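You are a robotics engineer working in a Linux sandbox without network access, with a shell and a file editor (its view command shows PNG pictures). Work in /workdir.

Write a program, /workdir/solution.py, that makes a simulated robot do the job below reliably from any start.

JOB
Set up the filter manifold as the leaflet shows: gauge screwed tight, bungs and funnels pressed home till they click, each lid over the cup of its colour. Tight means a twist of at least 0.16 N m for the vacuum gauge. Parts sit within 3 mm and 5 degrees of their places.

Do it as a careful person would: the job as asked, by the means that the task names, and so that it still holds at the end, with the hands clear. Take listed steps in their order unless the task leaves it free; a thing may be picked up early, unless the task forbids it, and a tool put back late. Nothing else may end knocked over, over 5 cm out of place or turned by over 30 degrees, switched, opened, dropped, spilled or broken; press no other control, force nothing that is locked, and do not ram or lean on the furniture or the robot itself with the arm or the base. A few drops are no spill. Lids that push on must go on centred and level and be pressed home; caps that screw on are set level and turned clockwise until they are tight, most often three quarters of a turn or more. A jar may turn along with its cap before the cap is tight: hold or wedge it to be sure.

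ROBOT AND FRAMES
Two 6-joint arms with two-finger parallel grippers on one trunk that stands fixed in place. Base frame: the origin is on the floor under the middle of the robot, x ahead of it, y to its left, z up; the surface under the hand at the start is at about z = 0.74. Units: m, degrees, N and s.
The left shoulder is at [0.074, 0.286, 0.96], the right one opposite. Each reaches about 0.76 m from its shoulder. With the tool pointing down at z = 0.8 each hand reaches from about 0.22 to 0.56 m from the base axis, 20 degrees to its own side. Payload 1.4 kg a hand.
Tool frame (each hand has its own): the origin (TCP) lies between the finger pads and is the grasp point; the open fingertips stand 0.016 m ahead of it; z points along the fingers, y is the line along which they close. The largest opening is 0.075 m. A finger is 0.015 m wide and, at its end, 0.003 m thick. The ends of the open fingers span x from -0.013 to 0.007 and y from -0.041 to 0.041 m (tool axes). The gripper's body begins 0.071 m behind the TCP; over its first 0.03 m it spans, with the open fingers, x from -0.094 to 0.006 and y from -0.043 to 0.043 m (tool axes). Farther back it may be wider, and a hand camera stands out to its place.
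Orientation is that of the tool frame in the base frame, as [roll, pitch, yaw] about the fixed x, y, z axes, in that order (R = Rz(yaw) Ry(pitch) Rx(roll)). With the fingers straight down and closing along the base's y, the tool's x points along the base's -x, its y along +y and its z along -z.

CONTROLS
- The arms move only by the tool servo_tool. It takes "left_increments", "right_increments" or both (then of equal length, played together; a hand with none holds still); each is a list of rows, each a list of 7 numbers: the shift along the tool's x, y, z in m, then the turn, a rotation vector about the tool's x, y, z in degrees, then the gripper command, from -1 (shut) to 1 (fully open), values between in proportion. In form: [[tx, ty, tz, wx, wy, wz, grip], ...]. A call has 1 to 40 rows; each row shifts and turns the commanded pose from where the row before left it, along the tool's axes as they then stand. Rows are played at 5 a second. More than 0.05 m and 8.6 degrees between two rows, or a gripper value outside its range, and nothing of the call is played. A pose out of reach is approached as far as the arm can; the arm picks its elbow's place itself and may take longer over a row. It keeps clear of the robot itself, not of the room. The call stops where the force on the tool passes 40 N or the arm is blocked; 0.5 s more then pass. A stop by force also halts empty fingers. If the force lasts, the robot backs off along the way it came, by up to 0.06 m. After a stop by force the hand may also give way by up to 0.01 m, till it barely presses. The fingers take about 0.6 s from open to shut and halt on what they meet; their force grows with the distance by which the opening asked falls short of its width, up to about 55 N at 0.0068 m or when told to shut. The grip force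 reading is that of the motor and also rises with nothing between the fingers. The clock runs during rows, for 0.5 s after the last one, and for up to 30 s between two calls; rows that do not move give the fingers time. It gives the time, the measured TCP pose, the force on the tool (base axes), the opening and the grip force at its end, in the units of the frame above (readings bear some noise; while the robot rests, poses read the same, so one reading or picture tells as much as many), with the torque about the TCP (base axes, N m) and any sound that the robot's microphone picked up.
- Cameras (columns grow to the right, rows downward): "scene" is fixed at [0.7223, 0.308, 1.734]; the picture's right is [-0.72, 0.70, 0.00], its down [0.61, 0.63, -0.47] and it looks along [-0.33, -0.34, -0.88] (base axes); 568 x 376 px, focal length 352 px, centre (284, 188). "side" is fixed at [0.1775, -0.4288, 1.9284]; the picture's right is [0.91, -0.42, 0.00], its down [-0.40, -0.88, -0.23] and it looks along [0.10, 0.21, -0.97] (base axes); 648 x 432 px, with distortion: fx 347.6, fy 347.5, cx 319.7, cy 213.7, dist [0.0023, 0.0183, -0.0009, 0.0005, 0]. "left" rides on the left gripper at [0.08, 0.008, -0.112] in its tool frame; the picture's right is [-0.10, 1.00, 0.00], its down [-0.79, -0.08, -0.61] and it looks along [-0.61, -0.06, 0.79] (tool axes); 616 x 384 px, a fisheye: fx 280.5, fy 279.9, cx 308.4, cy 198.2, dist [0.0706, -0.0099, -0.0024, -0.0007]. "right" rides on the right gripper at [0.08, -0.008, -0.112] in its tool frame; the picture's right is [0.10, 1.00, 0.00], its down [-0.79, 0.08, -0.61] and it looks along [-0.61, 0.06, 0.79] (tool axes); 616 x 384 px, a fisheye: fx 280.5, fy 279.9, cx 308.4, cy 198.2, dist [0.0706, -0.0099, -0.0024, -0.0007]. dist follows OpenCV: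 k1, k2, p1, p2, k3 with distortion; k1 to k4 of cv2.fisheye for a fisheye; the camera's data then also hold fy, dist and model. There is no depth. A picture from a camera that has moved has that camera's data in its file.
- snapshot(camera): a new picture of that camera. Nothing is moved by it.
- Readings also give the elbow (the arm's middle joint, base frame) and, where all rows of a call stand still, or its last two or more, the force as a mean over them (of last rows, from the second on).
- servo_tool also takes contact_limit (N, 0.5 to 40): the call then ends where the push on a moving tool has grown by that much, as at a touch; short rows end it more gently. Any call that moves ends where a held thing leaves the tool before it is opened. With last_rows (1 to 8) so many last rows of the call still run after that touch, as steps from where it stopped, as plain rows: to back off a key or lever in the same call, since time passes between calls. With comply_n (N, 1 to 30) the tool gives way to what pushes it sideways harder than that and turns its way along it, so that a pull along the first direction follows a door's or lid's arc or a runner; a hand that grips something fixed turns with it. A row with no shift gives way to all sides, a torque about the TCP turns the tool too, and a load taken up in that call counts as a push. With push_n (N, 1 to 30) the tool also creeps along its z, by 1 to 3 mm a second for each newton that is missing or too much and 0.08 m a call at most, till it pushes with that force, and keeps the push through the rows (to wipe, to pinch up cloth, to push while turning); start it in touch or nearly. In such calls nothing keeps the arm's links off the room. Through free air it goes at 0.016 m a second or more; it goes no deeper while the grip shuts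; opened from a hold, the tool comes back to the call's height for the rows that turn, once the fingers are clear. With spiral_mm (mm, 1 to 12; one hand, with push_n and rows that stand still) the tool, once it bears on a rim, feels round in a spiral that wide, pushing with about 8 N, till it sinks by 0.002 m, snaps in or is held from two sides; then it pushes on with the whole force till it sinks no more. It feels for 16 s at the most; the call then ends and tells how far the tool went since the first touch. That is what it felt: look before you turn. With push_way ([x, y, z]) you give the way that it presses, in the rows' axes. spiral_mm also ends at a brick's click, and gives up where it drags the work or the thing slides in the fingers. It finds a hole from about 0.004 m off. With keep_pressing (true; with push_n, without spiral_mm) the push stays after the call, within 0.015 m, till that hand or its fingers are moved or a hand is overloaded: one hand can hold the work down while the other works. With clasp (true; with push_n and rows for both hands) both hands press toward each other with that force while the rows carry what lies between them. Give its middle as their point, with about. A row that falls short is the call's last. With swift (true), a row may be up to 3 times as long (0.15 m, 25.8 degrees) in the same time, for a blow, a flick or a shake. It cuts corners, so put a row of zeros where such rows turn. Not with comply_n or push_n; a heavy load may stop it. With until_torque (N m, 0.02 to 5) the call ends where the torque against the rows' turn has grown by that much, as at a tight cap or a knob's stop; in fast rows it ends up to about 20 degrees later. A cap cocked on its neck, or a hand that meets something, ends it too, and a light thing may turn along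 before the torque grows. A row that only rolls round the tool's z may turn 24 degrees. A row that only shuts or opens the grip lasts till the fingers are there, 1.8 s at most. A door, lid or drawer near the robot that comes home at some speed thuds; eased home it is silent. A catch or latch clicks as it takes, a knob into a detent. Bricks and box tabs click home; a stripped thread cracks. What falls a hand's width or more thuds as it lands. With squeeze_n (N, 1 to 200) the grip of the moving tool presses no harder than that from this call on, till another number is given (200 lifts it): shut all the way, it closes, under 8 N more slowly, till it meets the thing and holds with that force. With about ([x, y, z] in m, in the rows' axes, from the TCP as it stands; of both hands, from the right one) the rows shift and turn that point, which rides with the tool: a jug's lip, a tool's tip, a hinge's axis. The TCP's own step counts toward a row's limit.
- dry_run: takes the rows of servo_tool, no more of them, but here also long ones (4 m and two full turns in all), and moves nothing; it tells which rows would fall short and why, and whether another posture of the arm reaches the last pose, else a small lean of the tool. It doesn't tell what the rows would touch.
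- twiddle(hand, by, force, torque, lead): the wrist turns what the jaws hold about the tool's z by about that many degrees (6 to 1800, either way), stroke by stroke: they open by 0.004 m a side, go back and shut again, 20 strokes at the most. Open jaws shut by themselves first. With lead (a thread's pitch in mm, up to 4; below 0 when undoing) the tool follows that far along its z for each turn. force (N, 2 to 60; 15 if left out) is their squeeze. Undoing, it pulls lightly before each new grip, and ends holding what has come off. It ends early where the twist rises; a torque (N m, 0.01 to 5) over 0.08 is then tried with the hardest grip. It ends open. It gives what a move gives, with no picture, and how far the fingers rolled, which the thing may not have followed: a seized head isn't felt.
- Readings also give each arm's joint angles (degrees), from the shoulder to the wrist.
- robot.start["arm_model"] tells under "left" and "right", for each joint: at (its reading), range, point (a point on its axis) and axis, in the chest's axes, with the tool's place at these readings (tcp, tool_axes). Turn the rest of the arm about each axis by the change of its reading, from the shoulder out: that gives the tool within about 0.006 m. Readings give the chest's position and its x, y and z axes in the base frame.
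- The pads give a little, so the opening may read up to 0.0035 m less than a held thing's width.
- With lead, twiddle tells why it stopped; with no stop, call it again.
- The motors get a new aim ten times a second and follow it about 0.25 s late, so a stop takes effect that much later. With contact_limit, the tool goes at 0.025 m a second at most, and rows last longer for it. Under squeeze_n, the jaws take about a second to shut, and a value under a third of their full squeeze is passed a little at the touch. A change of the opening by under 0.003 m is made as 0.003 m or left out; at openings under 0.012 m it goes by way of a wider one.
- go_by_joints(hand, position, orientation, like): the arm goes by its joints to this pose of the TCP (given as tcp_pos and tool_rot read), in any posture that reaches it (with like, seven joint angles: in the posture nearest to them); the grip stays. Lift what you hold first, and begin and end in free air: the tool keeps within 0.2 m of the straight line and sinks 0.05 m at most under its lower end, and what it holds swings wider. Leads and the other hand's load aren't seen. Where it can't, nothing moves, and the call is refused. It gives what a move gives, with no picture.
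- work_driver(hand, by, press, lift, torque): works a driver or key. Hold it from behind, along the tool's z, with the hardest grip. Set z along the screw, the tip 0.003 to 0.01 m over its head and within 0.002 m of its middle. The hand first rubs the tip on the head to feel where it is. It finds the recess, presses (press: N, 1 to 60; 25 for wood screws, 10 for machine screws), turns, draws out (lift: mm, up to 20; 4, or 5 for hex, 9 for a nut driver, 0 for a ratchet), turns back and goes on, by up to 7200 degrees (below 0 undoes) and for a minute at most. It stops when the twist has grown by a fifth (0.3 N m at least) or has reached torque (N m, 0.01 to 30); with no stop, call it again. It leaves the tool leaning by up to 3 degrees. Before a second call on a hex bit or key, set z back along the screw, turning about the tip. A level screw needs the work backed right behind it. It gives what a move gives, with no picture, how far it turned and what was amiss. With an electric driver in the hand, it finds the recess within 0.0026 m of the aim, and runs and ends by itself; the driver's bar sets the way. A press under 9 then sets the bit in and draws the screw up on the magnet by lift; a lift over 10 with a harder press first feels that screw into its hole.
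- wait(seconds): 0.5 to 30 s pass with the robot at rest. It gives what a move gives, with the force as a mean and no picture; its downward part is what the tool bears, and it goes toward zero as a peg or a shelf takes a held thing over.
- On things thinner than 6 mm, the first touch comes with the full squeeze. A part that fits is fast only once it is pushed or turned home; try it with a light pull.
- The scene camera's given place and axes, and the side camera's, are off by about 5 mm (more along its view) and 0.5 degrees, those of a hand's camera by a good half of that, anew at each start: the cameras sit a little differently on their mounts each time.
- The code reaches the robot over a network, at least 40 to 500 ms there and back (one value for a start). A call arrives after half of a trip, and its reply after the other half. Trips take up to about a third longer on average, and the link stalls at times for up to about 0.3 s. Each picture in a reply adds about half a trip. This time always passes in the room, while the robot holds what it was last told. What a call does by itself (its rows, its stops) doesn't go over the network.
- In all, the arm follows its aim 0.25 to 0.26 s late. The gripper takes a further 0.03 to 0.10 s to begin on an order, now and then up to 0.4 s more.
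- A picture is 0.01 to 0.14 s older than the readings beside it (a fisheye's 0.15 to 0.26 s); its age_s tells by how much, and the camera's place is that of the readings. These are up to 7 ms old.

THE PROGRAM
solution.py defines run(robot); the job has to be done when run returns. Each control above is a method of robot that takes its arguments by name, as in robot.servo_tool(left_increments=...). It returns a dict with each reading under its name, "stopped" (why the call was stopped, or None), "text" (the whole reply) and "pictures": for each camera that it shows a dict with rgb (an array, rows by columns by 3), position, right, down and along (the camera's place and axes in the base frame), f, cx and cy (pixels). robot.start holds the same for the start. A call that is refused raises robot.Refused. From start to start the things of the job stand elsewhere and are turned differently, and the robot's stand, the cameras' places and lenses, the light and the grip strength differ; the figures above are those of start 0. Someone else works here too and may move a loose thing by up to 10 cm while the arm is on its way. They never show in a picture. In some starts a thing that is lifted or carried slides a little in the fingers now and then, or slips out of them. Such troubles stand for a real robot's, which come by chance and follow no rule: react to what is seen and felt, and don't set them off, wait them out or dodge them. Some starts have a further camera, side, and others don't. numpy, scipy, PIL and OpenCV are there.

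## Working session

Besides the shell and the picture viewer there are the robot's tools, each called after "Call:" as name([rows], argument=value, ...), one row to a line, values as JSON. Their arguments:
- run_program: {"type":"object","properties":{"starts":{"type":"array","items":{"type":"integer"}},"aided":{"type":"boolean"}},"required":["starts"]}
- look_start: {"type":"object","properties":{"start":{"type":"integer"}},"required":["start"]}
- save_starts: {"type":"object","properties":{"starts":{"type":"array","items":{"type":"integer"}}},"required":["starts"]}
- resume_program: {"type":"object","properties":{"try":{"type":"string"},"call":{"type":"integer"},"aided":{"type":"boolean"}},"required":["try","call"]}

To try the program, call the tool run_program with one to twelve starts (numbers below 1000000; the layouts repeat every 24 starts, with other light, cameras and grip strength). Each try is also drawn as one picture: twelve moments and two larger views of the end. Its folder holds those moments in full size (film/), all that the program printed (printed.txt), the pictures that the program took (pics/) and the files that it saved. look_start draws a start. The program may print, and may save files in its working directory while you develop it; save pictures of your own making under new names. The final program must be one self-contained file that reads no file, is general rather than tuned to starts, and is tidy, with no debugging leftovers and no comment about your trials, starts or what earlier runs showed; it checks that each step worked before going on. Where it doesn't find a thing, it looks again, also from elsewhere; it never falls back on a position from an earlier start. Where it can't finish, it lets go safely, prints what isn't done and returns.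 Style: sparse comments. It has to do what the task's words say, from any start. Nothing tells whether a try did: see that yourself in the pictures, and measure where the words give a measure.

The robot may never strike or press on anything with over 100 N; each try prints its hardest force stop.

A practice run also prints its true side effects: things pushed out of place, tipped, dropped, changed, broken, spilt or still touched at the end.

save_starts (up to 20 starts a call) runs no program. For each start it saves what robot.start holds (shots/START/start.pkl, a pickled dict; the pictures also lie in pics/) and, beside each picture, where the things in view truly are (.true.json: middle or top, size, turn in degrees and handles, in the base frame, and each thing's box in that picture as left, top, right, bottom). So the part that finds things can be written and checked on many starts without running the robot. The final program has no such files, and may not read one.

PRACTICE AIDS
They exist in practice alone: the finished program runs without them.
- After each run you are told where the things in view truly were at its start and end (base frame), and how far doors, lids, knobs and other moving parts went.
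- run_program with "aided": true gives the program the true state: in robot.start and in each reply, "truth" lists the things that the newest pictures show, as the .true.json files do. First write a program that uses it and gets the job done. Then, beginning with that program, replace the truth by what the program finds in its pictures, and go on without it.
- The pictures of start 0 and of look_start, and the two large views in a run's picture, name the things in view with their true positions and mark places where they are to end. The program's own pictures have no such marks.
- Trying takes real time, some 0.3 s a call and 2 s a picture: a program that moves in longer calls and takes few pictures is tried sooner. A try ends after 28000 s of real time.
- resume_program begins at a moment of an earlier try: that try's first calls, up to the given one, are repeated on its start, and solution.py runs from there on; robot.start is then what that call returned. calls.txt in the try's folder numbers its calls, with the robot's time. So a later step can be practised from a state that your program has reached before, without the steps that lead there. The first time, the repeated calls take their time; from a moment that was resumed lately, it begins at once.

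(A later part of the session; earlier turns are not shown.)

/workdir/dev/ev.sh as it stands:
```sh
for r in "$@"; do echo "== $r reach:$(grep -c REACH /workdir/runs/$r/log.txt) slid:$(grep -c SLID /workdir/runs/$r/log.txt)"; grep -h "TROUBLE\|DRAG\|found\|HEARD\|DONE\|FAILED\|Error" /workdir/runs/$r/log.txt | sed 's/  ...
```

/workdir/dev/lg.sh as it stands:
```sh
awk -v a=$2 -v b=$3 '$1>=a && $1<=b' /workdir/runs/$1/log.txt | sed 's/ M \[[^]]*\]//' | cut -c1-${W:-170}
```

Call:
run_program(starts=[96,97,98,99,100,101,102,103,104,105,106,107])

```text
start 96: the program ran to its end; ended at 1116 s after 699 calls; force stops 0; side effects: none; picture: runs/031_start96/film.png
truly, at the start (base frame, m): vacuum manifold middle [0.49, -0.291, 0.78], turned -90.0 degrees; filter support middle [0.44, -0.663, 0.768], turned 84.0 degrees; porous disc middle [0.669, -0.508, 0.745], turned -21.0 degrees; red funnel lid middle [0.27, -0.094, 0.754], turned 87.0 degrees; filter support middle [0.3, -0.707, 0.768], turned 155.0 degrees; porous disc middle [0.622, -0.39, 0.745], turned -45.0 degrees; green funnel lid middle [0.487, 0.159, 0.754], turned -76.0 degrees; filter support middle [0.596, -0.589, 0.768], turned 72.0 degrees; porous disc middle [0.399, -0.651, 0.745], turned 163.0 degrees; blue funnel lid middle [0.334, 0.107, 0.754], turned 166.0 degrees; rubber bung middle [0.564, -0.012, 0.754], turned -9.0 degrees; filter funnel middle [0.617, -0.285, 0.768], turned 69.0 degrees; rubber bung middle [0.286, 0.2, 0.754], turned -140.0 degrees; filter funnel middle [0.73, 0.115, 0.768], turned -15.0 degrees; rubber bung middle [0.368, -0.242, 0.754], turned -176.0 degrees; filter funnel middle [0.607, -0.169, 0.768], turned -127.0 degrees
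truly, at the end (base frame, m): vacuum manifold middle [0.49, -0.291, 0.78], turned -90.0 degrees; filter support middle [0.49, -0.34, 0.836], turned 132.0 degrees; porous disc middle [0.49, -0.16, 0.864], turned 39.0 degrees; red funnel lid middle [0.489, -0.16, 0.938], turned 27.0 degrees; filter support middle [0.49, -0.25, 0.836], turned -147.0 degrees; porous disc middle [0.49, -0.34, 0.864], turned -93.0 degrees; green funnel lid middle [0.49, -0.25, 0.938], turned -112.0 degrees; filter support middle [0.49, -0.16, 0.836], turned 106.0 degrees; porous disc middle [0.49, -0.25, 0.864], turned -152.0 degrees; blue funnel lid middle [0.49, -0.34, 0.938], turned 106.0 degrees; rubber bung middle [0.49, -0.34, 0.818], turned -32.0 degrees; filter funnel middle [0.49, -0.25, 0.894], turned -131.0 degrees; rubber bung middle [0.49, -0.25, 0.818], turned 174.0 degrees; filter funnel middle [0.49, -0.34, 0.894], turned -96.0 degrees; rubber bung middle [0.49, -0.16, 0.818], turned 148.0 degrees; filter funnel middle [0.49, -0.16, 0.894], turned 128.0 degrees

start 97: the program ran to its end; ended at 1593 s after 850 calls; force stops 0; side effects: none; picture: runs/031_start97/film.png
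truly, at the start (base frame, m): vacuum manifold middle [0.49, -0.191, 0.78], turned -90.0 degrees; filter support middle [0.324, -0.236, 0.768], turned -166.0 degrees; porous disc middle [0.374, -0.373, 0.745], turned 171.0 degrees; red funnel lid middle [0.276, -0.14, 0.754], turned -156.0 degrees; filter support middle [0.458, -0.655, 0.768], turned -56.0 degrees; porous disc middle [0.661, -0.641, 0.745], turned 174.0 degrees; green funnel lid middle [0.603, -0.061, 0.754], turned 147.0 degrees; filter support middle [0.315, -0.537, 0.768], turned -75.0 degrees; porous disc middle [0.608, -0.296, 0.745], turned 96.0 degrees; blue funnel lid middle [0.66, 0.237, 0.754], turned -94.0 degrees; rubber bung middle [0.278, -0.022, 0.754], turned -76.0 degrees; filter funnel middle [0.62, 0.082, 0.768], turned 26.0 degrees; rubber bung middle [0.438, 0.173, 0.754], turned -119.0 degrees; filter funnel middle [0.367, -0.126, 0.768], turned -94.0 degrees; rubber bung middle [0.34, 0.07, 0.754], turned -100.0 degrees; filter funnel middle [0.434, 0.086, 0.768], turned -113.0 degrees
truly, at the end (base frame, m): vacuum manifold middle [0.49, -0.191, 0.78], turned -90.0 degrees; filter support middle [0.49, -0.24, 0.836], turned -167.0 degrees; porous disc middle [0.49, -0.151, 0.864], turned -152.0 degrees; red funnel lid middle [0.489, -0.06, 0.938], turned 159.0 degrees; filter support middle [0.49, -0.06, 0.836], turned 2.0 degrees; porous disc middle [0.49, -0.24, 0.864], turned -160.0 degrees; green funnel lid middle [0.49, -0.15, 0.938], turned 88.0 degrees; filter support middle [0.49, -0.15, 0.836], turned -2.0 degrees; porous disc middle [0.49, -0.061, 0.864], turned 71.0 degrees; blue funnel lid middle [0.489, -0.241, 0.938], turned -166.0 degrees; rubber bung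 middle [0.49, -0.15, 0.818], turned -101.0 degrees; filter funnel middle [0.49, -0.06, 0.894], turned -168.0 degrees; rubber bung middle [0.49, -0.06, 0.818], turned -159.0 degrees; filter funnel middle [0.49, -0.15, 0.894], turned -179.0 degrees; rubber bung middle [0.49, -0.24, 0.818], turned -68.0 degrees; filter funnel middle [0.49, -0.24, 0.894], turned 132.0 degrees

start 98: the program ran to its end; ended at 1245 s after 706 calls; force stops 0; side effects: none; picture: runs/031_start98/film.png
truly, at the start (base frame, m): vacuum manifold middle [0.395, -0.132, 0.78], turned -88.0 degrees; filter support middle [0.409, -0.373, 0.768], turned -50.0 degrees; porous disc middle [0.529, -0.151, 0.745], turned 49.0 degrees; red funnel lid middle [0.278, -0.133, 0.754], turned 78.0 degrees; filter support middle [0.371, -0.589, 0.768], turned 36.0 degrees; porous disc middle [0.294, -0.461, 0.745], turned 14.0 degrees; green funnel lid middle [0.567, 0.236, 0.754], turned 164.0 degrees; filter support middle [0.597, -0.431, 0.768], turned 68.0 degrees; porous disc middle [0.516, -0.295, 0.745], turned -76.0 degrees; blue funnel lid middle [0.346, 0.257, 0.754], turned -166.0 degrees; rubber bung middle [0.176, 0.078, 0.754], turned -158.0 degrees; filter funnel middle [0.448, 0.147, 0.768], turned -73.0 degrees; rubber bung middle [0.361, 0.13, 0.754], turned 32.0 degrees; filter funnel middle [0.261, 0.163, 0.768], turned -12.0 degrees; rubber bung middle [0.271, 0.057, 0.754], turned 18.0 degrees; filter funnel middle [0.441, 0.254, 0.768], turned -68.0 degrees
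truly, at the end (base frame, m): vacuum manifold middle [0.395, -0.132, 0.78], turned -88.0 degrees; filter support middle [0.394, -0.092, 0.836], turned -2.0 degrees; porous disc middle [0.39, -0.001, 0.864], turned 39.0 degrees; red funnel lid middle [0.389, -0.001, 0.938], turned 127.0 degrees; filter support middle [0.396, -0.182, 0.836], turned 109.0 degrees; porous disc middle [0.393, -0.092, 0.864], turned 99.0 degrees; green funnel lid middle [0.394, -0.091, 0.938], turned 128.0 degrees; filter support middle [0.39, -0.002, 0.836], turned 125.0 degrees; porous disc middle [0.396, -0.182, 0.864], turned -50.0 degrees; blue funnel lid middle [0.397, -0.182, 0.938], turned 158.0 degrees; rubber bung middle [0.397, -0.182, 0.818], turned -100.0 degrees; filter funnel middle [0.39, -0.002, 0.894], turned -141.0 degrees; rubber bung middle [0.39, -0.002, 0.818], turned 8.0 degrees; filter funnel middle [0.394, -0.092, 0.894], turned -149.0 degrees; rubber bung middle [0.393, -0.092, 0.818], turned -7.0 degrees; filter funnel middle [0.396, -0.182, 0.894], turned -20.0 degrees

start 99: the program ran to its end; ended at 1206 s after 596 calls; force stops 0; side effects: none; picture: runs/031_start99/film.png
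truly, at the start (base frame, m): vacuum manifold middle [0.494, -0.078, 0.78], turned -83.0 degrees; filter support middle [0.374, -0.483, 0.768], turned 133.0 degrees; porous disc middle [0.359, -0.386, 0.745], turned 37.0 degrees; red funnel lid middle [0.295, 0.289, 0.754], turned -18.0 degrees; filter support middle [0.696, -0.381, 0.768], turned -100.0 degrees; porous disc middle [0.616, -0.258, 0.745], turned -19.0 degrees; green funnel lid middle [0.361, -0.062, 0.754], turned 92.0 degrees; filter support middle [0.623, -0.292, 0.768], turned 154.0 degrees; porous disc middle [0.646, -0.61, 0.745], turned 139.0 degrees; blue funnel lid middle [0.663, 0.242, 0.754], turned 4.0 degrees; rubber bung middle [0.421, 0.263, 0.754], turned -53.0 degrees; filter funnel middle [0.572, 0.304, 0.768], turned 15.0 degrees; rubber bung middle [0.437, 0.192, 0.754], turned 56.0 degrees; filter funnel middle [0.547, 0.193, 0.777], turned -87.0 degrees; rubber bung middle [0.276, 0.017, 0.754], turned 175.0 degrees; filter funnel middle [0.337, 0.145, 0.768], turned -79.0 degrees
truly, at the end (base frame, m): vacuum manifold middle [0.493, -0.078, 0.78], turned -83.0 degrees; filter support middle [0.477, 0.051, 0.836], turned -154.0 degrees; porous disc middle [0.477, 0.051, 0.864], turned 85.0 degrees; red funnel lid middle [0.476, 0.051, 0.938], turned 6.0 degrees; filter support middle [0.489, -0.038, 0.836], turned -51.0 degrees; porous disc middle [0.5, -0.127, 0.864], turned -8.0 degrees; green funnel lid middle [0.488, -0.038, 0.938], turned 116.0 degrees; filter support middle [0.5, -0.127, 0.836], turned 178.0 degrees; porous disc middle [0.488, -0.038, 0.864], turned -173.0 degrees; blue funnel lid middle [0.5, -0.127, 0.938], turned -44.0 degrees; rubber bung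 middle [0.488, -0.038, 0.818], turned 138.0 degrees; filter funnel middle [0.477, 0.051, 0.894], turned 71.0 degrees; rubber bung middle [0.477, 0.051, 0.818], turned 33.0 degrees; filter funnel middle [0.5, -0.127, 0.894], turned -136.0 degrees; rubber bung middle [0.5, -0.127, 0.818], turned 114.0 degrees; filter funnel middle [0.489, -0.038, 0.894], turned -157.0 degrees

start 100: the program ran to its end; ended at 1077 s after 683 calls; force stops 0; side effects: none; picture: runs/031_start100/film.png
truly, at the start (base frame, m): vacuum manifold middle [0.423, -0.244, 0.78], turned -90.0 degrees; filter support middle [0.34, -0.582, 0.768], turned 6.0 degrees; porous disc middle [0.358, -0.49, 0.745], turned 51.0 degrees; red funnel lid middle [0.23, 0.15, 0.754], turned 69.0 degrees; filter support middle [0.464, -0.637, 0.759], turned -50.0 degrees; porous disc middle [0.563, -0.427, 0.745], turned -173.0 degrees; green funnel lid middle [0.238, -0.107, 0.754], turned -145.0 degrees; filter support middle [0.637, -0.638, 0.768], turned -60.0 degrees; porous disc middle [0.568, -0.508, 0.745], turned -108.0 degrees; blue funnel lid middle [0.411, 0.078, 0.754], turned 35.0 degrees; rubber bung middle [0.581, 0.116, 0.754], turned -78.0 degrees; filter funnel middle [0.28, -0.283, 0.768], turned 55.0 degrees; rubber bung middle [0.407, 0.18, 0.754], turned -47.0 degrees; filter funnel middle [0.251, 0.052, 0.768], turned -104.0 degrees; rubber bung middle [0.335, 0.205, 0.754], turned -26.0 degrees; filter funnel middle [0.554, -0.194, 0.768], turned -97.0 degrees
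truly, at the end (base frame, m): vacuum manifold middle [0.422, -0.245, 0.78], turned -90.0 degrees; filter support middle [0.422, -0.204, 0.836], turned 44.0 degrees; porous disc middle [0.422, -0.294, 0.864], turned 80.0 degrees; red funnel lid middle [0.423, -0.114, 0.938], turned -161.0 degrees; filter support middle [0.423, -0.114, 0.836], turned 53.0 degrees; porous disc middle [0.423, -0.204, 0.864], turned 108.0 degrees; green funnel lid middle [0.422, -0.204, 0.938], turned 179.0 degrees; filter support middle [0.422, -0.294, 0.836], turned -35.0 degrees; porous disc middle [0.423, -0.114, 0.864], turned -61.0 degrees; blue funnel lid middle [0.421, -0.294, 0.938], turned -14.0 degrees; rubber bung middle [0.423, -0.114, 0.818], turned -102.0 degrees; filter funnel middle [0.422, -0.204, 0.894], turned -168.0 degrees; rubber bung middle [0.422, -0.294, 0.818], turned -96.0 degrees; filter funnel middle [0.422, -0.294, 0.894], turned -168.0 degrees; rubber bung middle [0.422, -0.204, 0.818], turned -66.0 degrees; filter funnel middle [0.423, -0.114, 0.894], turned 131.0 degrees

start 101: the program ran to its end; ended at 1036 s after 640 calls; force stops 0; side effects: none; picture: runs/031_start101/film.png
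truly, at the start (base frame, m): vacuum manifold middle [0.362, -0.206, 0.78], turned 121.0 degrees; filter support middle [0.442, -0.491, 0.768], turned -34.0 degrees; porous disc middle [0.584, -0.264, 0.745], turned -29.0 degrees; red funnel lid middle [0.395, 0.064, 0.754], turned 79.0 degrees; filter support middle [0.738, -0.486, 0.768], turned -38.0 degrees; porous disc middle [0.602, -0.347, 0.745], turned 67.0 degrees; green funnel lid middle [0.629, 0.215, 0.754], turned 54.0 degrees; filter support middle [0.568, -0.685, 0.768], turned 143.0 degrees; porous disc middle [0.446, -0.576, 0.745], turned -84.0 degrees; blue funnel lid middle [0.48, 0.149, 0.754], turned 98.0 degrees; rubber bung middle [0.47, 0.319, 0.754], turned -31.0 degrees; filter funnel middle [0.594, -0.171, 0.768], turned 117.0 degrees; rubber bung middle [0.301, 0.151, 0.754], turned -26.0 degrees; filter funnel middle [0.571, -0.041, 0.768], turned -82.0 degrees; rubber bung middle [0.537, 0.065, 0.754], turned 70.0 degrees; filter funnel middle [0.736, 0.148, 0.768], turned -168.0 degrees
truly, at the end (base frame, m): vacuum manifold middle [0.362, -0.206, 0.78], turned 121.0 degrees; filter support middle [0.337, -0.164, 0.836], turned 14.0 degrees; porous disc middle [0.337, -0.164, 0.864], turned 84.0 degrees; red funnel lid middle [0.43, -0.317, 0.938], turned 30.0 degrees; filter support middle [0.43, -0.317, 0.836], turned -158.0 degrees; porous disc middle [0.431, -0.317, 0.864], turned -43.0 degrees; green funnel lid middle [0.384, -0.241, 0.938], turned 6.0 degrees; filter support middle [0.384, -0.241, 0.836], turned -168.0 degrees; porous disc middle [0.384, -0.241, 0.864], turned -38.0 degrees; blue funnel lid middle [0.336, -0.163, 0.938], turned 73.0 degrees; rubber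 bung middle [0.383, -0.241, 0.818], turned -91.0 degrees; filter funnel middle [0.43, -0.317, 0.894], turned -122.0 degrees; rubber bung middle [0.43, -0.318, 0.818], turned -147.0 degrees; filter funnel middle [0.337, -0.164, 0.894], turned 179.0 degrees; rubber bung middle [0.337, -0.164, 0.818], turned 34.0 degrees; filter funnel middle [0.384, -0.241, 0.894], turned -136.0 degrees

start 102: the program ran to its end; ended at 1270 s after 745 calls; force stops 0; side effects: none; picture: runs/031_start102/film.png
truly, at the start (base frame, m): vacuum manifold middle [0.49, -0.141, 0.78], turned -90.0 degrees; filter support middle [0.293, -0.39, 0.768], turned -119.0 degrees; porous disc middle [0.336, -0.305, 0.745], turned -139.0 degrees; red funnel lid middle [0.324, -0.07, 0.754], turned -177.0 degrees; filter support middle [0.68, -0.487, 0.768], turned -68.0 degrees; porous disc middle [0.616, -0.202, 0.745], turned 153.0 degrees; green funnel lid middle [0.417, 0.188, 0.754], turned -76.0 degrees; filter support middle [0.593, -0.652, 0.768], turned -99.0 degrees; porous disc middle [0.399, -0.512, 0.745], turned -66.0 degrees; blue funnel lid middle [0.547, 0.319, 0.754], turned 35.0 degrees; rubber bung middle [0.642, 0.362, 0.754], turned 108.0 degrees; filter funnel middle [0.605, -0.117, 0.768], turned 26.0 degrees; rubber bung middle [0.351, 0.07, 0.754], turned -121.0 degrees; filter funnel middle [0.315, 0.178, 0.768], turned 71.0 degrees; rubber bung middle [0.413, 0.297, 0.754], turned -19.0 degrees; filter funnel middle [0.671, 0.174, 0.768], turned 126.0 degrees
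truly, at the end (base frame, m): vacuum manifold middle [0.49, -0.141, 0.78], turned -90.0 degrees; filter support middle [0.49, -0.19, 0.836], turned -60.0 degrees; porous disc middle [0.49, -0.1, 0.864], turned -115.0 degrees; red funnel lid middle [0.49, -0.01, 0.938], turned 171.0 degrees; filter support middle [0.49, -0.1, 0.836], turned -32.0 degrees; porous disc middle [0.49, -0.01, 0.864], turned -173.0 degrees; green funnel lid middle [0.489, -0.101, 0.938], turned -100.0 degrees; filter support middle [0.49, -0.01, 0.836], turned -28.0 degrees; porous disc middle [0.49, -0.19, 0.864], turned -17.0 degrees; blue funnel lid middle [0.491, -0.19, 0.938], turned -13.0 degrees; rubber bung middle [0.49, -0.01, 0.818], turned 59.0 degrees; filter funnel middle [0.49, -0.01, 0.894], turned -154.0 degrees; rubber bung middle [0.49, -0.19, 0.818], turned -156.0 degrees; filter funnel middle [0.49, -0.19, 0.894], turned -82.0 degrees; rubber bung middle [0.49, -0.1, 0.818], turned -64.0 degrees; filter funnel middle [0.49, -0.1, 0.894], turned 115.0 degrees

start 103: the program ran to its end; ended at 1309 s after 667 calls; force stops 0; side effects: none; picture: runs/031_start103/film.png
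truly, at the start (base frame, m): vacuum manifold middle [0.49, -0.191, 0.78], turned -90.0 degrees; filter support middle [0.319, -0.321, 0.768], turned 87.0 degrees; porous disc middle [0.598, -0.289, 0.745], turned -73.0 degrees; red funnel lid middle [0.298, -0.027, 0.754], turned 57.0 degrees; filter support middle [0.349, -0.474, 0.768], turned -128.0 degrees; porous disc middle [0.42, -0.577, 0.745], turned 65.0 degrees; green funnel lid middle [0.414, 0.053, 0.754], turned 43.0 degrees; filter support middle [0.554, -0.634, 0.768], turned 3.0 degrees; porous disc middle [0.404, -0.661, 0.745], turned 79.0 degrees; blue funnel lid middle [0.329, 0.231, 0.754], turned 124.0 degrees; rubber bung middle [0.413, 0.159, 0.754], turned 54.0 degrees; filter funnel middle [0.628, -0.179, 0.768], turned -3.0 degrees; rubber bung middle [0.286, -0.173, 0.754], turned 177.0 degrees; filter funnel middle [0.627, 0.178, 0.768], turned -136.0 degrees; rubber bung middle [0.485, 0.189, 0.754], turned -13.0 degrees; filter funnel middle [0.308, 0.079, 0.768], turned 178.0 degrees
truly, at the end (base frame, m): vacuum manifold middle [0.49, -0.191, 0.78], turned -90.0 degrees; filter support middle [0.455, -0.286, 0.768], turned 157.0 degrees; porous disc middle [0.598, -0.289, 0.745], turned -73.0 degrees; red funnel lid middle [0.298, -0.027, 0.754], turned 57.0 degrees; filter support middle [0.49, -0.15, 0.836], turned -91.0 degrees; porous disc middle [0.42, -0.577, 0.745], turned 65.0 degrees; green funnel lid middle [0.414, 0.053, 0.754], turned 43.0 degrees; filter support middle [0.49, -0.06, 0.836], turned 64.0 degrees; porous disc middle [0.404, -0.661, 0.745], turned 79.0 degrees; blue funnel lid middle [0.329, 0.231, 0.754], turned 124.0 degrees; rubber bung middle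 [0.49, -0.24, 0.818], turned 19.0 degrees; filter funnel middle [0.284, -0.149, 0.777], turned 135.0 degrees; rubber bung middle [0.49, -0.15, 0.818], turned 129.0 degrees; filter funnel middle [0.627, 0.178, 0.768], turned -136.0 degrees; rubber bung middle [0.49, -0.06, 0.818], turned -38.0 degrees; filter funnel middle [0.308, 0.079, 0.768], turned 178.0 degrees
Gave up: no headway. Not done: support over the blue cup, disc over the red cup, disc over the green cup, disc over the blue cup, funnel over the red cup, funnel over the green cup, funnel over the blue cup, lid over the red cup, lid over the green cup, lid over the blue cup.

start 104: the program ran to its end; ended at 1363 s after 613 calls; force stops 0; side effects: fm funnel2 on the floor; picture: runs/031_start104/film.png
truly, at the start (base frame, m): vacuum manifold middle [0.426, -0.149, 0.78], turned -87.0 degrees; filter support middle [0.55, -0.053, 0.768], turned -83.0 degrees; porous disc middle [0.379, -0.388, 0.745], turned 33.0 degrees; red funnel lid middle [0.26, 0.246, 0.754], turned 102.0 degrees; filter support middle [0.633, -0.568, 0.768], turned 173.0 degrees; porous disc middle [0.322, -0.563, 0.745], turned 146.0 degrees; green funnel lid middle [0.696, 0.183, 0.754], turned -78.0 degrees; filter support middle [0.54, -0.386, 0.768], turned 73.0 degrees; porous disc middle [0.309, -0.429, 0.745], turned -64.0 degrees; blue funnel lid middle [0.442, 0.267, 0.754], turned 170.0 degrees; rubber bung middle [0.255, -0.092, 0.754], turned 45.0 degrees; filter funnel middle [0.258, -0.2, 0.768], turned -117.0 degrees; rubber bung middle [0.355, 0.197, 0.754], turned -107.0 degrees; filter funnel middle [0.541, 0.13, 0.768], turned 91.0 degrees; rubber bung middle [0.376, 0.353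, 0.754], turned -161.0 degrees; filter funnel middle [0.538, 0.321, 0.768], turned 169.0 degrees
truly, at the end (base frame, m): vacuum manifold middle [0.426, -0.149, 0.78], turned -88.0 degrees; filter support middle [0.424, -0.109, 0.836], turned -80.0 degrees; porous disc middle [0.583, -0.164, 0.745], turned 172.0 degrees; red funnel lid middle [0.26, 0.246, 0.754], turned 102.0 degrees; filter support middle [0.421, -0.019, 0.836], turned -127.0 degrees; porous disc middle [0.428, -0.198, 0.864], turned -155.0 degrees; green funnel lid middle [0.696, 0.183, 0.754], turned -78.0 degrees; filter support middle [0.428, -0.199, 0.836], turned 96.0 degrees; porous disc middle [0.421, -0.019, 0.864], turned -5.0 degrees; blue funnel lid middle [0.442, 0.267, 0.754], turned 170.0 degrees; rubber bung middle [0.428, -0.199, 0.818], turned -3.0 degrees; filter funnel middle [0.424, -0.109, 0.894], turned -174.0 degrees; rubber bung middle [0.421, -0.019, 0.818], turned -119.0 degrees; filter funnel middle [0.421, -0.019, 0.894], turned 130.0 degrees; rubber bung middle [0.424, -0.109, 0.818], turned 19.0 degrees; filter funnel middle [-0.985, 1.104, 0.027], turned 147.0 degrees
Gave up: a funnel was not found. Not done: funnel over the blue cup, lid over the red cup, lid over the green cup, lid over the blue cup.

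start 105: the program ran to its end; ended at 1151 s after 620 calls; force stops 0; side effects: none; picture: runs/031_start105/film.png
truly, at the start (base frame, m): vacuum manifold middle [0.474, -0.176, 0.78], turned 113.0 degrees; filter support middle [0.446, -0.686, 0.768], turned 120.0 degrees; porous disc middle [0.273, -0.239, 0.745], turned 170.0 degrees; red funnel lid middle [0.638, 0.084, 0.754], turned -16.0 degrees; filter support middle [0.25, -0.515, 0.768], turned -73.0 degrees; porous disc middle [0.581, -0.658, 0.745], turned 67.0 degrees; green funnel lid middle [0.349, 0.149, 0.754], turned -74.0 degrees; filter support middle [0.592, -0.49, 0.768], turned 178.0 degrees; porous disc middle [0.287, -0.366, 0.745], turned -97.0 degrees; blue funnel lid middle [0.33, 0.243, 0.754], turned -154.0 degrees; rubber bung middle [0.24, 0.16, 0.754], turned 152.0 degrees; filter funnel middle [0.531, 0.068, 0.768], turned -157.0 degrees; rubber bung middle [0.469, 0.192, 0.754], turned -78.0 degrees; filter funnel middle [0.276, -0.087, 0.768], turned 33.0 degrees; rubber bung middle [0.397, 0.055, 0.754], turned 149.0 degrees; filter funnel middle [0.551, 0.273, 0.768], turned -123.0 degrees
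truly, at the end (base frame, m): vacuum manifold middle [0.474, -0.177, 0.78], turned 113.0 degrees; filter support middle [0.455, -0.131, 0.836], turned -168.0 degrees; red funnel lid middle [0.524, -0.297, 0.938], turned -123.0 degrees; filter support middle [0.49, -0.214, 0.836], turned 11.0 degrees; porous disc middle [0.524, -0.298, 0.864], turned 89.0 degrees; green funnel lid middle [0.489, -0.214, 0.938], turned -122.0 degrees; filter support middle [0.524, -0.297, 0.836], turned -158.0 degrees; porous disc middle [0.49, -0.214, 0.864], turned -37.0 degrees; blue funnel lid middle [0.455, -0.13, 0.938], turned 169.0 degrees; rubber bung middle [0.455, -0.131, 0.818], turned 42.0 degrees; filter funnel middle [0.455, -0.131, 0.894], turned -154.0 degrees; rubber bung middle [0.489, -0.214, 0.818], turned -114.0 degrees; filter funnel middle [0.524, -0.297, 0.894], turned -92.0 degrees; rubber bung middle [0.524, -0.297, 0.818], turned 102.0 degrees; filter funnel middle [0.49, -0.214, 0.894], turned -146.0 degrees; vacuum gauge middle [0.426, -0.062, 0.816], turned 138.0 degrees

start 106: the program ran to its end; ended at 966 s after 557 calls; force stops 0; side effects: none; picture: runs/031_start106/film.png
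truly, at the start (base frame, m): vacuum manifold middle [0.433, -0.127, 0.78], turned -92.0 degrees; filter support middle [0.273, -0.207, 0.768], turned 132.0 degrees; porous disc middle [0.291, -0.102, 0.745], turned 124.0 degrees; red funnel lid middle [0.309, -0.024, 0.754], turned 95.0 degrees; filter support middle [0.562, -0.279, 0.768], turned 143.0 degrees; porous disc middle [0.588, -0.421, 0.745], turned 164.0 degrees; green funnel lid middle [0.237, 0.071, 0.754], turned -119.0 degrees; filter support middle [0.307, -0.55, 0.768], turned 13.0 degrees; porous disc middle [0.267, -0.401, 0.745], turned -138.0 degrees; blue funnel lid middle [0.627, 0.054, 0.754], turned 94.0 degrees; rubber bung middle [0.323, 0.116, 0.754], turned 132.0 degrees; filter funnel middle [0.226, 0.321, 0.768], turned -179.0 degrees; rubber bung middle [0.271, 0.239, 0.754], turned 36.0 degrees; filter funnel middle [0.491, 0.16, 0.768], turned -4.0 degrees; rubber bung middle [0.404, 0.242, 0.754], turned 48.0 degrees; filter funnel middle [0.587, 0.275, 0.768], turned -147.0 degrees
truly, at the end (base frame, m): vacuum manifold middle [0.433, -0.127, 0.78], turned -92.0 degrees; filter support middle [0.432, -0.176, 0.836], turned 95.0 degrees; porous disc middle [0.438, 0.004, 0.864], turned 160.0 degrees; red funnel lid middle [0.437, 0.004, 0.938], turned 82.0 degrees; filter support middle [0.435, -0.087, 0.836], turned 167.0 degrees; porous disc middle [0.432, -0.176, 0.864], turned 92.0 degrees; green funnel lid middle [0.435, -0.087, 0.938], turned -71.0 degrees; filter support middle [0.438, 0.004, 0.836], turned 49.0 degrees; porous disc middle [0.435, -0.086, 0.864], turned -56.0 degrees; blue funnel lid middle [0.432, -0.177, 0.938], turned 69.0 degrees; rubber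 bung middle [0.435, -0.086, 0.818], turned 96.0 degrees; filter funnel middle [0.438, 0.004, 0.894], turned 143.0 degrees; rubber bung middle [0.438, 0.004, 0.818], turned 0.0 degrees; filter funnel middle [0.432, -0.176, 0.894], turned -73.0 degrees; rubber bung middle [0.431, -0.176, 0.818], turned 11.0 degrees; filter funnel middle [0.435, -0.087, 0.894], turned -155.0 degrees

start 107: the program ran to its end; ended at 936 s after 576 calls; force stops 0; side effects: none; picture: runs/031_start107/film.png
truly, at the start (base frame, m): vacuum manifold middle [0.456, -0.331, 0.78], turned -87.0 degrees; filter support middle [0.292, -0.572, 0.768], turned 140.0 degrees; porous disc middle [0.278, -0.65, 0.745], turned -93.0 degrees; red funnel lid middle [0.284, -0.257, 0.754], turned 168.0 degrees; filter support middle [0.388, -0.609, 0.768], turned 19.0 degrees; porous disc middle [0.271, -0.356, 0.745], turned -62.0 degrees; green funnel lid middle [0.558, 0.018, 0.754], turned 119.0 degrees; filter support middle [0.395, -0.702, 0.768], turned -163.0 degrees; porous disc middle [0.567, -0.526, 0.745], turned 53.0 degrees; blue funnel lid middle [0.432, 0.05, 0.754], turned -93.0 degrees; rubber bung middle [0.323, -0.083, 0.754], turned 143.0 degrees; filter funnel middle [0.419, -0.066, 0.768], turned -86.0 degrees; rubber bung middle [0.257, -0.001, 0.754], turned 30.0 degrees; filter funnel middle [0.697, 0.015, 0.768], turned 179.0 degrees; rubber bung middle [0.244, 0.068, 0.754], turned -119.0 degrees; filter funnel middle [0.343, 0.089, 0.768], turned 92.0 degrees
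truly, at the end (base frame, m): vacuum manifold middle [0.455, -0.331, 0.78], turned -87.0 degrees; filter support middle [0.458, -0.381, 0.836], turned 178.0 degrees; porous disc middle [0.458, -0.381, 0.864], turned -41.0 degrees; red funnel lid middle [0.449, -0.202, 0.938], turned 84.0 degrees; filter support middle [0.454, -0.291, 0.836], turned 68.0 degrees; porous disc middle [0.449, -0.201, 0.864], turned 9.0 degrees; green funnel lid middle [0.453, -0.291, 0.938], turned 82.0 degrees; filter support middle [0.449, -0.201, 0.836], turned -103.0 degrees; porous disc middle [0.454, -0.291, 0.864], turned -91.0 degrees; blue funnel lid middle [0.457, -0.38, 0.938], turned -92.0 degrees; rubber bung middle [0.453, -0.291, 0.818], turned 107.0 degrees; filter funnel middle [0.458, -0.381, 0.894], turned 170.0 degrees; rubber bung middle [0.458, -0.381, 0.818], turned -54.0 degrees; filter funnel middle [0.454, -0.291, 0.894], turned 91.0 degrees; rubber bung middle [0.449, -0.201, 0.818], turned -180.0 degrees; filter funnel middle [0.449, -0.201, 0.894], turned 108.0 degrees
```

```bash
cd /workdir/dev && N=22 sh ev.sh $(cd ../runs; ls -d 031*)
```

```text
== 031_start100 reach:0 slid:6
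126 278 TROUBLE a bung is not where it was
132 286  found  bung at 672.7 96.6 754.0 tilt 0 {}
683 1077 DONE cpu 96 []
== 031_start101 reach:0 slid:5
272 485 TROUBLE a support is not where it was
281 508  found  support at 245.8 39.4 759.5 tilt 58 {}
640 1036 DONE cpu 135 []
== 031_start102 reach:0 slid:5
309 578 TROUBLE a support would not go in
745 1269 DONE cpu 105 []
== 031_start103 reach:0 slid:1
293 521 TROUBLE a support is not where it was
299 528  found  support at 410.3 -263.2 768.0 tilt 180 {}
345 604 DRAG  support at 410.3 -263.2 768.0 tilt 180 -49.7 -5.2 -0.0
358 629  found  support at 413.4 -262.9 768.0 tilt 180 {}
358 629 DRAG  support at 413.4 -262.9 768.0 tilt 180 -49.7 -5.2 -0.0
372 659  found  support at 415.7 -264.0 768.0 tilt 180 {}
372 659 DRAG  support at 415.7 -264.0 768.0 tilt 180 -49.7 -5.0 -0.0
386 691  found  support at 420.1 -266.2 768.0 tilt 180 {}
386 691 DRAG  support at 420.1 -266.2 768.0 tilt 180 -49.8 -4.7 -0.0
403 726  found  support at 422.6 -268.1 768.0 tilt 180 {}
403 726 DRAG  support at 422.6 -268.1 768.0 tilt 180 -49.8 -4.4 -0.0
418 755  found  support at 425.7 -269.3 768.0 tilt 180 {}
418 755 DRAG  support at 425.7 -269.3 768.0 tilt 180 -49.8 -4.2 -0.0
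434 786  found  support at 430.3 -269.5 768.0 tilt 180 {}
434 786 DRAG  support at 430.3 -269.5 768.0 tilt 180 -49.8 -4.1 -0.0
448 816  found  support at 432.4 -271.8 768.0 tilt 180 {}
448 816 DRAG  support at 432.4 -271.8 768.0 tilt 180 -49.9 -3.8 -0.0
462 849  found  support at 437.0 -273.2 768.0 tilt 180 {}
462 849 DRAG  support at 437.0 -273.2 768.0 tilt 180 -49.9 -3.5 -0.0
476 879  found  support at 441.1 -274.7 768.0 tilt 180 {}
476 879 DRAG  support at 441.1 -274.7 768.0 tilt 180 -49.9 -3.3 -0.0
490 909  found  support at 444.3 -276.0 768.0 tilt 180 {}
== 031_start104 reach:0 slid:2
460 808   HEARD thud
476 836 TROUBLE  6 (left hand): the held thing left the tool
477 838   HEARD thud, thud
520 1024  found {('funnel', None): 1}
520 1024 TROUBLE a funnel was not found
565 1192  found {('funnel', None): 1}
565 1192 TROUBLE a funnel was not found
610 1349  found {('funnel', None): 1}
610 1349 TROUBLE a funnel was not found
613 1363 DONE cpu 393 [('funnel', 2), ('lid', 0), ('lid', 1), ('lid', 2)]
== 031_start105 reach:0 slid:0
124 293 TROUBLE a bung is not where it was
133 314  found  bung at 232.6 72.7 754.0 tilt 0 {}
620 1151 DONE cpu 97 []
== 031_start106 reach:0 slid:2
557 966 DONE cpu 90 []
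== 031_start107 reach:0 slid:2
455 768 TROUBLE a funnel has moved
576 936 DONE cpu 84 []
== 031_start96 reach:0 slid:2
523 849 TROUBLE a funnel would not go in
699 1116 DONE cpu 96 []
== 031_start97 reach:0 slid:5
155 340 TROUBLE a bung is not at its place
161 350  found  bung at 551.5 -123.3 757.4 tilt 71 {}
214 428 TROUBLE a bung is not at its place
220 437  found {}
224 444 TROUBLE a bung sits askew
229 459 TROUBLE something nearby has moved
282 644  found {('bung', None): 1}
314 704   HEARD thud
318 711  found  bung at 678.4 -199.8 754.0 tilt 0 {}
323 719 TROUBLE a bung is not where it was
329 728  found  bung at 682.1 -200.0 757.4 tilt 71 {}
551 1076 DRAG  disc at 659.5 -650.7 745.0 tilt 0 -43.2 25.2 -0.0
567 1109  found  disc at 633.6 -631.7 745.0 tilt 0 {}
585 1136 TROUBLE the fingers missed a disc
592 1145 TROUBLE a disc has moved
850 1593 DONE cpu 203 []
== 031_start98 reach:0 slid:5
502 890 TROUBLE a funnel would not go in
706 1245 DONE cpu 110 []
== 031_start99 reach:0 slid:2
596 1206 DONE cpu 84 []
```

```bash
cd /workdir/dev && W=200 sh lg.sh 031_start103 285 360; echo; W=170 sh lg.sh 031_start104 300 480 | grep -v "refit\|press 3.5"
```

```text
285 510   press 3.5 p 482.7 -59.6 860.6 F [-3.4, -1.7, 5.3] gap 52.9  above -0.1
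286 511   press 3.5 p 482.7 -59.6 860.7 F [-1.6, 0.2, 5.3] gap 52.9  above 0.0
286 511   withdraw p 482.7 -59.6 860.7 F [-1.6, 0.2, 5.3] gap 52.9 
289 515   inspect ('support', 0) True -0.5 -0.2 -0.9 tilt 0.8 q 0.68 true 
289 515 CARRY right  support at 314.2 -320.1 768.0 tilt 0 pitch 0 roll -4 cost 0.0 -> ('support', 1) pitch 0 roll 18 cost 0.0 grip (54, 35, 7, 0, 0) cpu 56
291 518   refit support 1.1 1.3 -1.6 q 0.76
293 521   refit support 9.0 14.5 4.4 q 0.12
293 521 TROUBLE a support is not where it was p 315.1 -319.4 817.6 F [0.1, 0.1, 1.0] gap 67.0 
293 521   withdraw p 315.1 -319.4 817.6 F [0.1, 0.1, 1.0] gap 67.0 
295 524 SEARCH {('support', None): 1}
299 528  found  support at 410.3 -263.2 768.0 tilt 180 {}
299 528 CARRY right  support at 345.8 -473.5 768.0 tilt 0 pitch 0 roll 4 cost 0.0 -> ('support', 1) pitch 0 roll 18 cost 0.0 grip (54, 35, 7, 0, 0) cpu 67
301 541   refit support 0.1 0.6 -0.4 q 0.79
303 543   refit support 0.3 1.1 -1.0 q 0.66
306 546   refit support 0.1 0.2 -0.2 q 0.69
307 548   shut p 346.2 -472.2 791.6 F [-0.6, -0.2, 0.9] gap 53.0 
311 554   sight 0.2 0.3 0.6 q 0.81 
313 556   sight 0.7 -0.3 1.6 q 0.81 
320 564   press 3.5 p 485.4 -149.1 883.3 F [4.9, 1.3, 0.4] gap 53.0  above 21.9
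321 566   press 3.5 p 485.1 -148.1 875.6 F [4.8, 1.4, -0.4] gap 53.0  above 14.2
322 567   press 3.5 p 485.5 -148.3 870.7 F [6.6, 1.5, 0.1] gap 53.0  above 9.3
323 569   press 3.5 p 485.4 -148.2 864.3 F [3.1, 1.2, -0.5] gap 53.0  above 2.9
324 570   press 3.5 p 485.8 -147.9 860.1 F [2.3, 0.6, -0.5] gap 53.0  above -1.3
325 572   press 3.5 p 485.7 -148.4 860.0 F [4.8, 1.7, 3.8] gap 53.0  above -1.4
325 572   withdraw p 485.7 -148.4 860.0 F [4.8, 1.7, 3.8] gap 53.0 
328 576   inspect ('support', 1) True -0.8 -0.0 -0.3 tilt 2.7 q 0.79 true 
328 576 CARRY right  funnel at 329.0 -236.1 777.5 tilt 0 pitch 0 roll 1 cost 0.0 ->  funnel at 280.0 -148.0 777.5 tilt 0 pitch 0 roll -1 cost 0.0 grip (55.5, 45, 0, 0, 0) cpu 74
330 583   refit funnel -0.6 0.3 3.2 q 0.84
332 585   refit funnel -0.7 0.6 2.6 q 0.87
334 587   refit funnel 0.0 0.3 2.5 q 0.87
335 589   shut p 329.0 -234.8 804.8 F [0.2, 0.9, 1.4] gap 54.4 
341 598   press 2.5 p 280.0 -147.8 808.2 F [0.4, 0.6, 1.3] gap 54.4  above -63.4
342 599   press 2.5 p 279.7 -147.3 805.1 F [0.0, 0.3, 1.5] gap 54.4  above -66.4
343 600   press 2.5 p 279.9 -147.5 804.6 F [-2.0, -0.5, 4.6] gap 54.4  above -66.9
345 604 DRAG  support at 410.3 -263.2 768.0 tilt 180 -49.7 -5.2 -0.0
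347 612   refit support 0.4 0.0 1.9 q 0.80
349 614   refit support -0.8 1.1 1.7 q 0.78
351 618   press 3 p 403.5 -259.7 812.4 F [0.0, -0.2, 0.6] gap 0.0  
352 619   press 3 p 406.9 -259.9 811.7 F [-1.7, -0.4, 3.6] gap 0.0  
353 623   withdraw p 353.7 -264.9 777.9 F [0.1, 0.6, 0.9] gap 0.0 
354 624 SEARCH {('support', None): 1}
358 629  found  support at 413.4 -262.9 768.0 tilt 180 {}
358 629 DRAG  support at 413.4 -262.9 768.0 tilt 180 -49.7 -5.2 -0.0
360 641   refit support 0.5 -1.4 1.6 q 0.77

300 557   sight -1.2 0.8 0.8 q 0.72 
305 564   withdraw p 438.2 -199.4 880.8 F [1.0, -0.4, 4.5] gap 39.0 
309 571   inspect ('disc', 2) True 0.0 0.0 0.0 tilt 0.2 q 0.75 true 
311 574   inspect ('disc', 2) True 0.0 0.0 0.0 tilt 0.2 q 0.80 true 
314 580   withdraw p 439.8 -200.7 883.9 F [1.0, 0.6, 2.0] gap 41.1 
317 583   inspect ('disc', 2) True 0.0 0.0 0.0 tilt 0.1 q 0.79 true 
317 583 CARRY right  disc at 391.3 -389.0 745.0 tilt 0 pitch 6 roll -3 cost 0.0 -> ('disc', 1) pitch 6 roll 2 cost 0.3 grip (40, 1.5, 12, 0, 0) cpu 61
325 597   shut p 390.1 -388.0 756.6 F [-3.6, 0.2, 1.2] gap 38.7 
329 603   sight -1.4 1.2 0.6 q 0.72 
331 605   sight -0.7 0.1 0.3 q 0.73 
335 611   withdraw p 434.9 -110.8 880.6 F [0.4, 1.4, 5.0] gap 38.7 
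339 618   inspect ('disc', 1) True 0.0 0.0 0.0 tilt 0.2 q 0.73 true 
341 620   inspect ('disc', 1) True 0.0 0.0 0.0 tilt 0.1 q 0.79 true 
346 629   withdraw p 435.7 -109.4 883.6 F [-1.4, 0.6, -0.3] gap 39.3 
349 632   inspect ('disc', 1) True 0.0 0.0 0.0 tilt 0.2 q 0.74 true 
349 632 CARRY right  disc at 321.2 -430.0 745.0 tilt 0 pitch 6 roll -2 cost 0.0 -> ('disc', 0) pitch 6 roll 1 cost 0.3 grip (40, 1.5, 12, 0, 0) cpu 63
356 645   shut p 321.3 -429.4 756.5 F [-1.5, 0.2, 2.7] gap 39.0 
360 652   sight -0.4 -0.4 0.3 q 0.76 
362 654   sight -0.1 -0.3 0.6 q 0.73 
365 659   withdraw p 431.2 -21.2 881.2 F [4.4, 3.9, 5.0] gap 39.0 
369 665   inspect ('disc', 0) True 0.0 0.0 0.0 tilt 0.2 q 0.82 true 
371 668   inspect ('disc', 0) True 0.0 0.0 0.0 tilt 0.2 q 0.79 true 
374 674   withdraw p 431.5 -18.7 883.3 F [-0.1, 1.2, 0.0] gap 39.3 
377 678   inspect ('disc', 0) True 0.0 0.0 0.0 tilt 0.2 q 0.81 true 
377 678 CARRY right  funnel at 553.7 129.1 767.7 tilt 90 pitch 49 roll -50 cost 0.7 -> ('funnel', 0) pitch 42 roll -89 cost 0.5 grip (55.5, 45, 0, 0, 0) cpu 66
384 689   shut p 552.7 105.3 769.9 F [4.3, 2.3, 2.1] gap 53.8 
388 696   sight -1.0 1.7 1.5 q 0.79 
390 698   SLID 3.2 -0.1 2.5 turn 8.2
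390 698   sight -1.2 0.0 1.2 q 0.82 
399 710   sight -0.1 -1.3 -0.0 q 0.79 
404 716   sight 0.1 -1.2 -0.0 q 0.76 
410 725   withdraw p 433.1 -23.1 919.5 F [0.9, 0.2, 5.0] gap 53.6 
414 732   inspect ('funnel', 0) True -1.5 -0.0 3.1 tilt 1.0 q 0.91 true 
416 735   inspect ('funnel', 0) True -1.1 -0.3 2.9 tilt 0.8 q 0.92 true 
421 741   inspect ('funnel', 0) True -0.9 -0.3 2.2 tilt 0.9 q 0.89 true 
422 744   shut p 430.7 -21.8 921.7 F [3.1, 1.9, 3.5] gap 55.4 
424 748   press 12 p 429.9 -21.7 918.3 F [-4.2, -2.2, 12.7] gap 55.1 snap 
424 748   withdraw p 429.9 -21.7 918.3 F [-4.2, -2.2, 12.7] gap 55.1 snap
426 751 CARRY left  funnel at 269.2 -200.5 767.7 tilt 90 pitch 48 roll -48 cost 0.6 -> ('funnel', 1) pitch 42 roll -111 cost 0.6 grip (55.5, 45, 0, 0, 0) cpu 70
438 773   shut p 280.0 -178.0 767.7 F [2.9, -3.1, -0.8] gap 55.4 
442 780   sight 1.4 -2.0 1.4 q 0.78 
444 782   sight 1.1 -1.4 1.0 q 0.80 
448 788   settle 4 left -0.3 0.9 1.0
451 793   withdraw p 437.9 -109.6 919.6 F [0.3, -1.6, 4.4] gap 55.4 
455 801   inspect ('funnel', 1) True -2.0 -0.3 2.4 tilt 0.9 q 0.91 true 
457 803   inspect ('funnel', 1) True -0.3 -0.2 1.2 tilt 0.6 q 0.87 true 
459 806   inspect ('funnel', 1) True -0.0 -0.3 1.1 tilt 0.4 q 0.85 true 
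460 808   HEARD thud
460 808   shut p 437.0 -108.0 921.1 F [-4.3, 3.4, -0.1] gap 55.1 thud
462 812   press 12 p 438.6 -109.6 893.8 F [0.3, -1.4, 0.8] gap 55.1  
463 814   press 19 p 439.8 -111.0 883.2 F [-2.9, 2.7, 17.9] gap 55.1  
464 816   press 25 p 439.1 -111.3 880.7 F [-4.9, 6.6, 25.9] gap 54.9 snap 
464 816   withdraw p 439.1 -111.3 880.7 F [-4.9, 6.6, 25.9] gap 54.9 snap
466 820 CARRY left  funnel at 551.1 320.9 767.7 tilt 90 pitch 13 roll -8 cost 0.7 -> ('funnel', 2) pitch 84 roll 10 cost 2.1 grip (55.5, 4, 8, 0, 1) cpu 74
474 832   shut p 523.1 334.2 780.8 F [-6.8, 0.1, 0.6] gap 54.1 
476 836 TROUBLE stopped in row 6 (left hand): the held thing left the tool; the commanded pose is now the measured one p 517.6 319.9 846.1 F [6.6, 0.1, 0.4] gap 0.0 thud
476 836   withdraw p 517.6 319.9 846.1 F [6.6, 0.1, 0.4] gap 0.0 thud
477 838   HEARD thud, thud
477 838 SEARCH {('funnel', None): 1}
```

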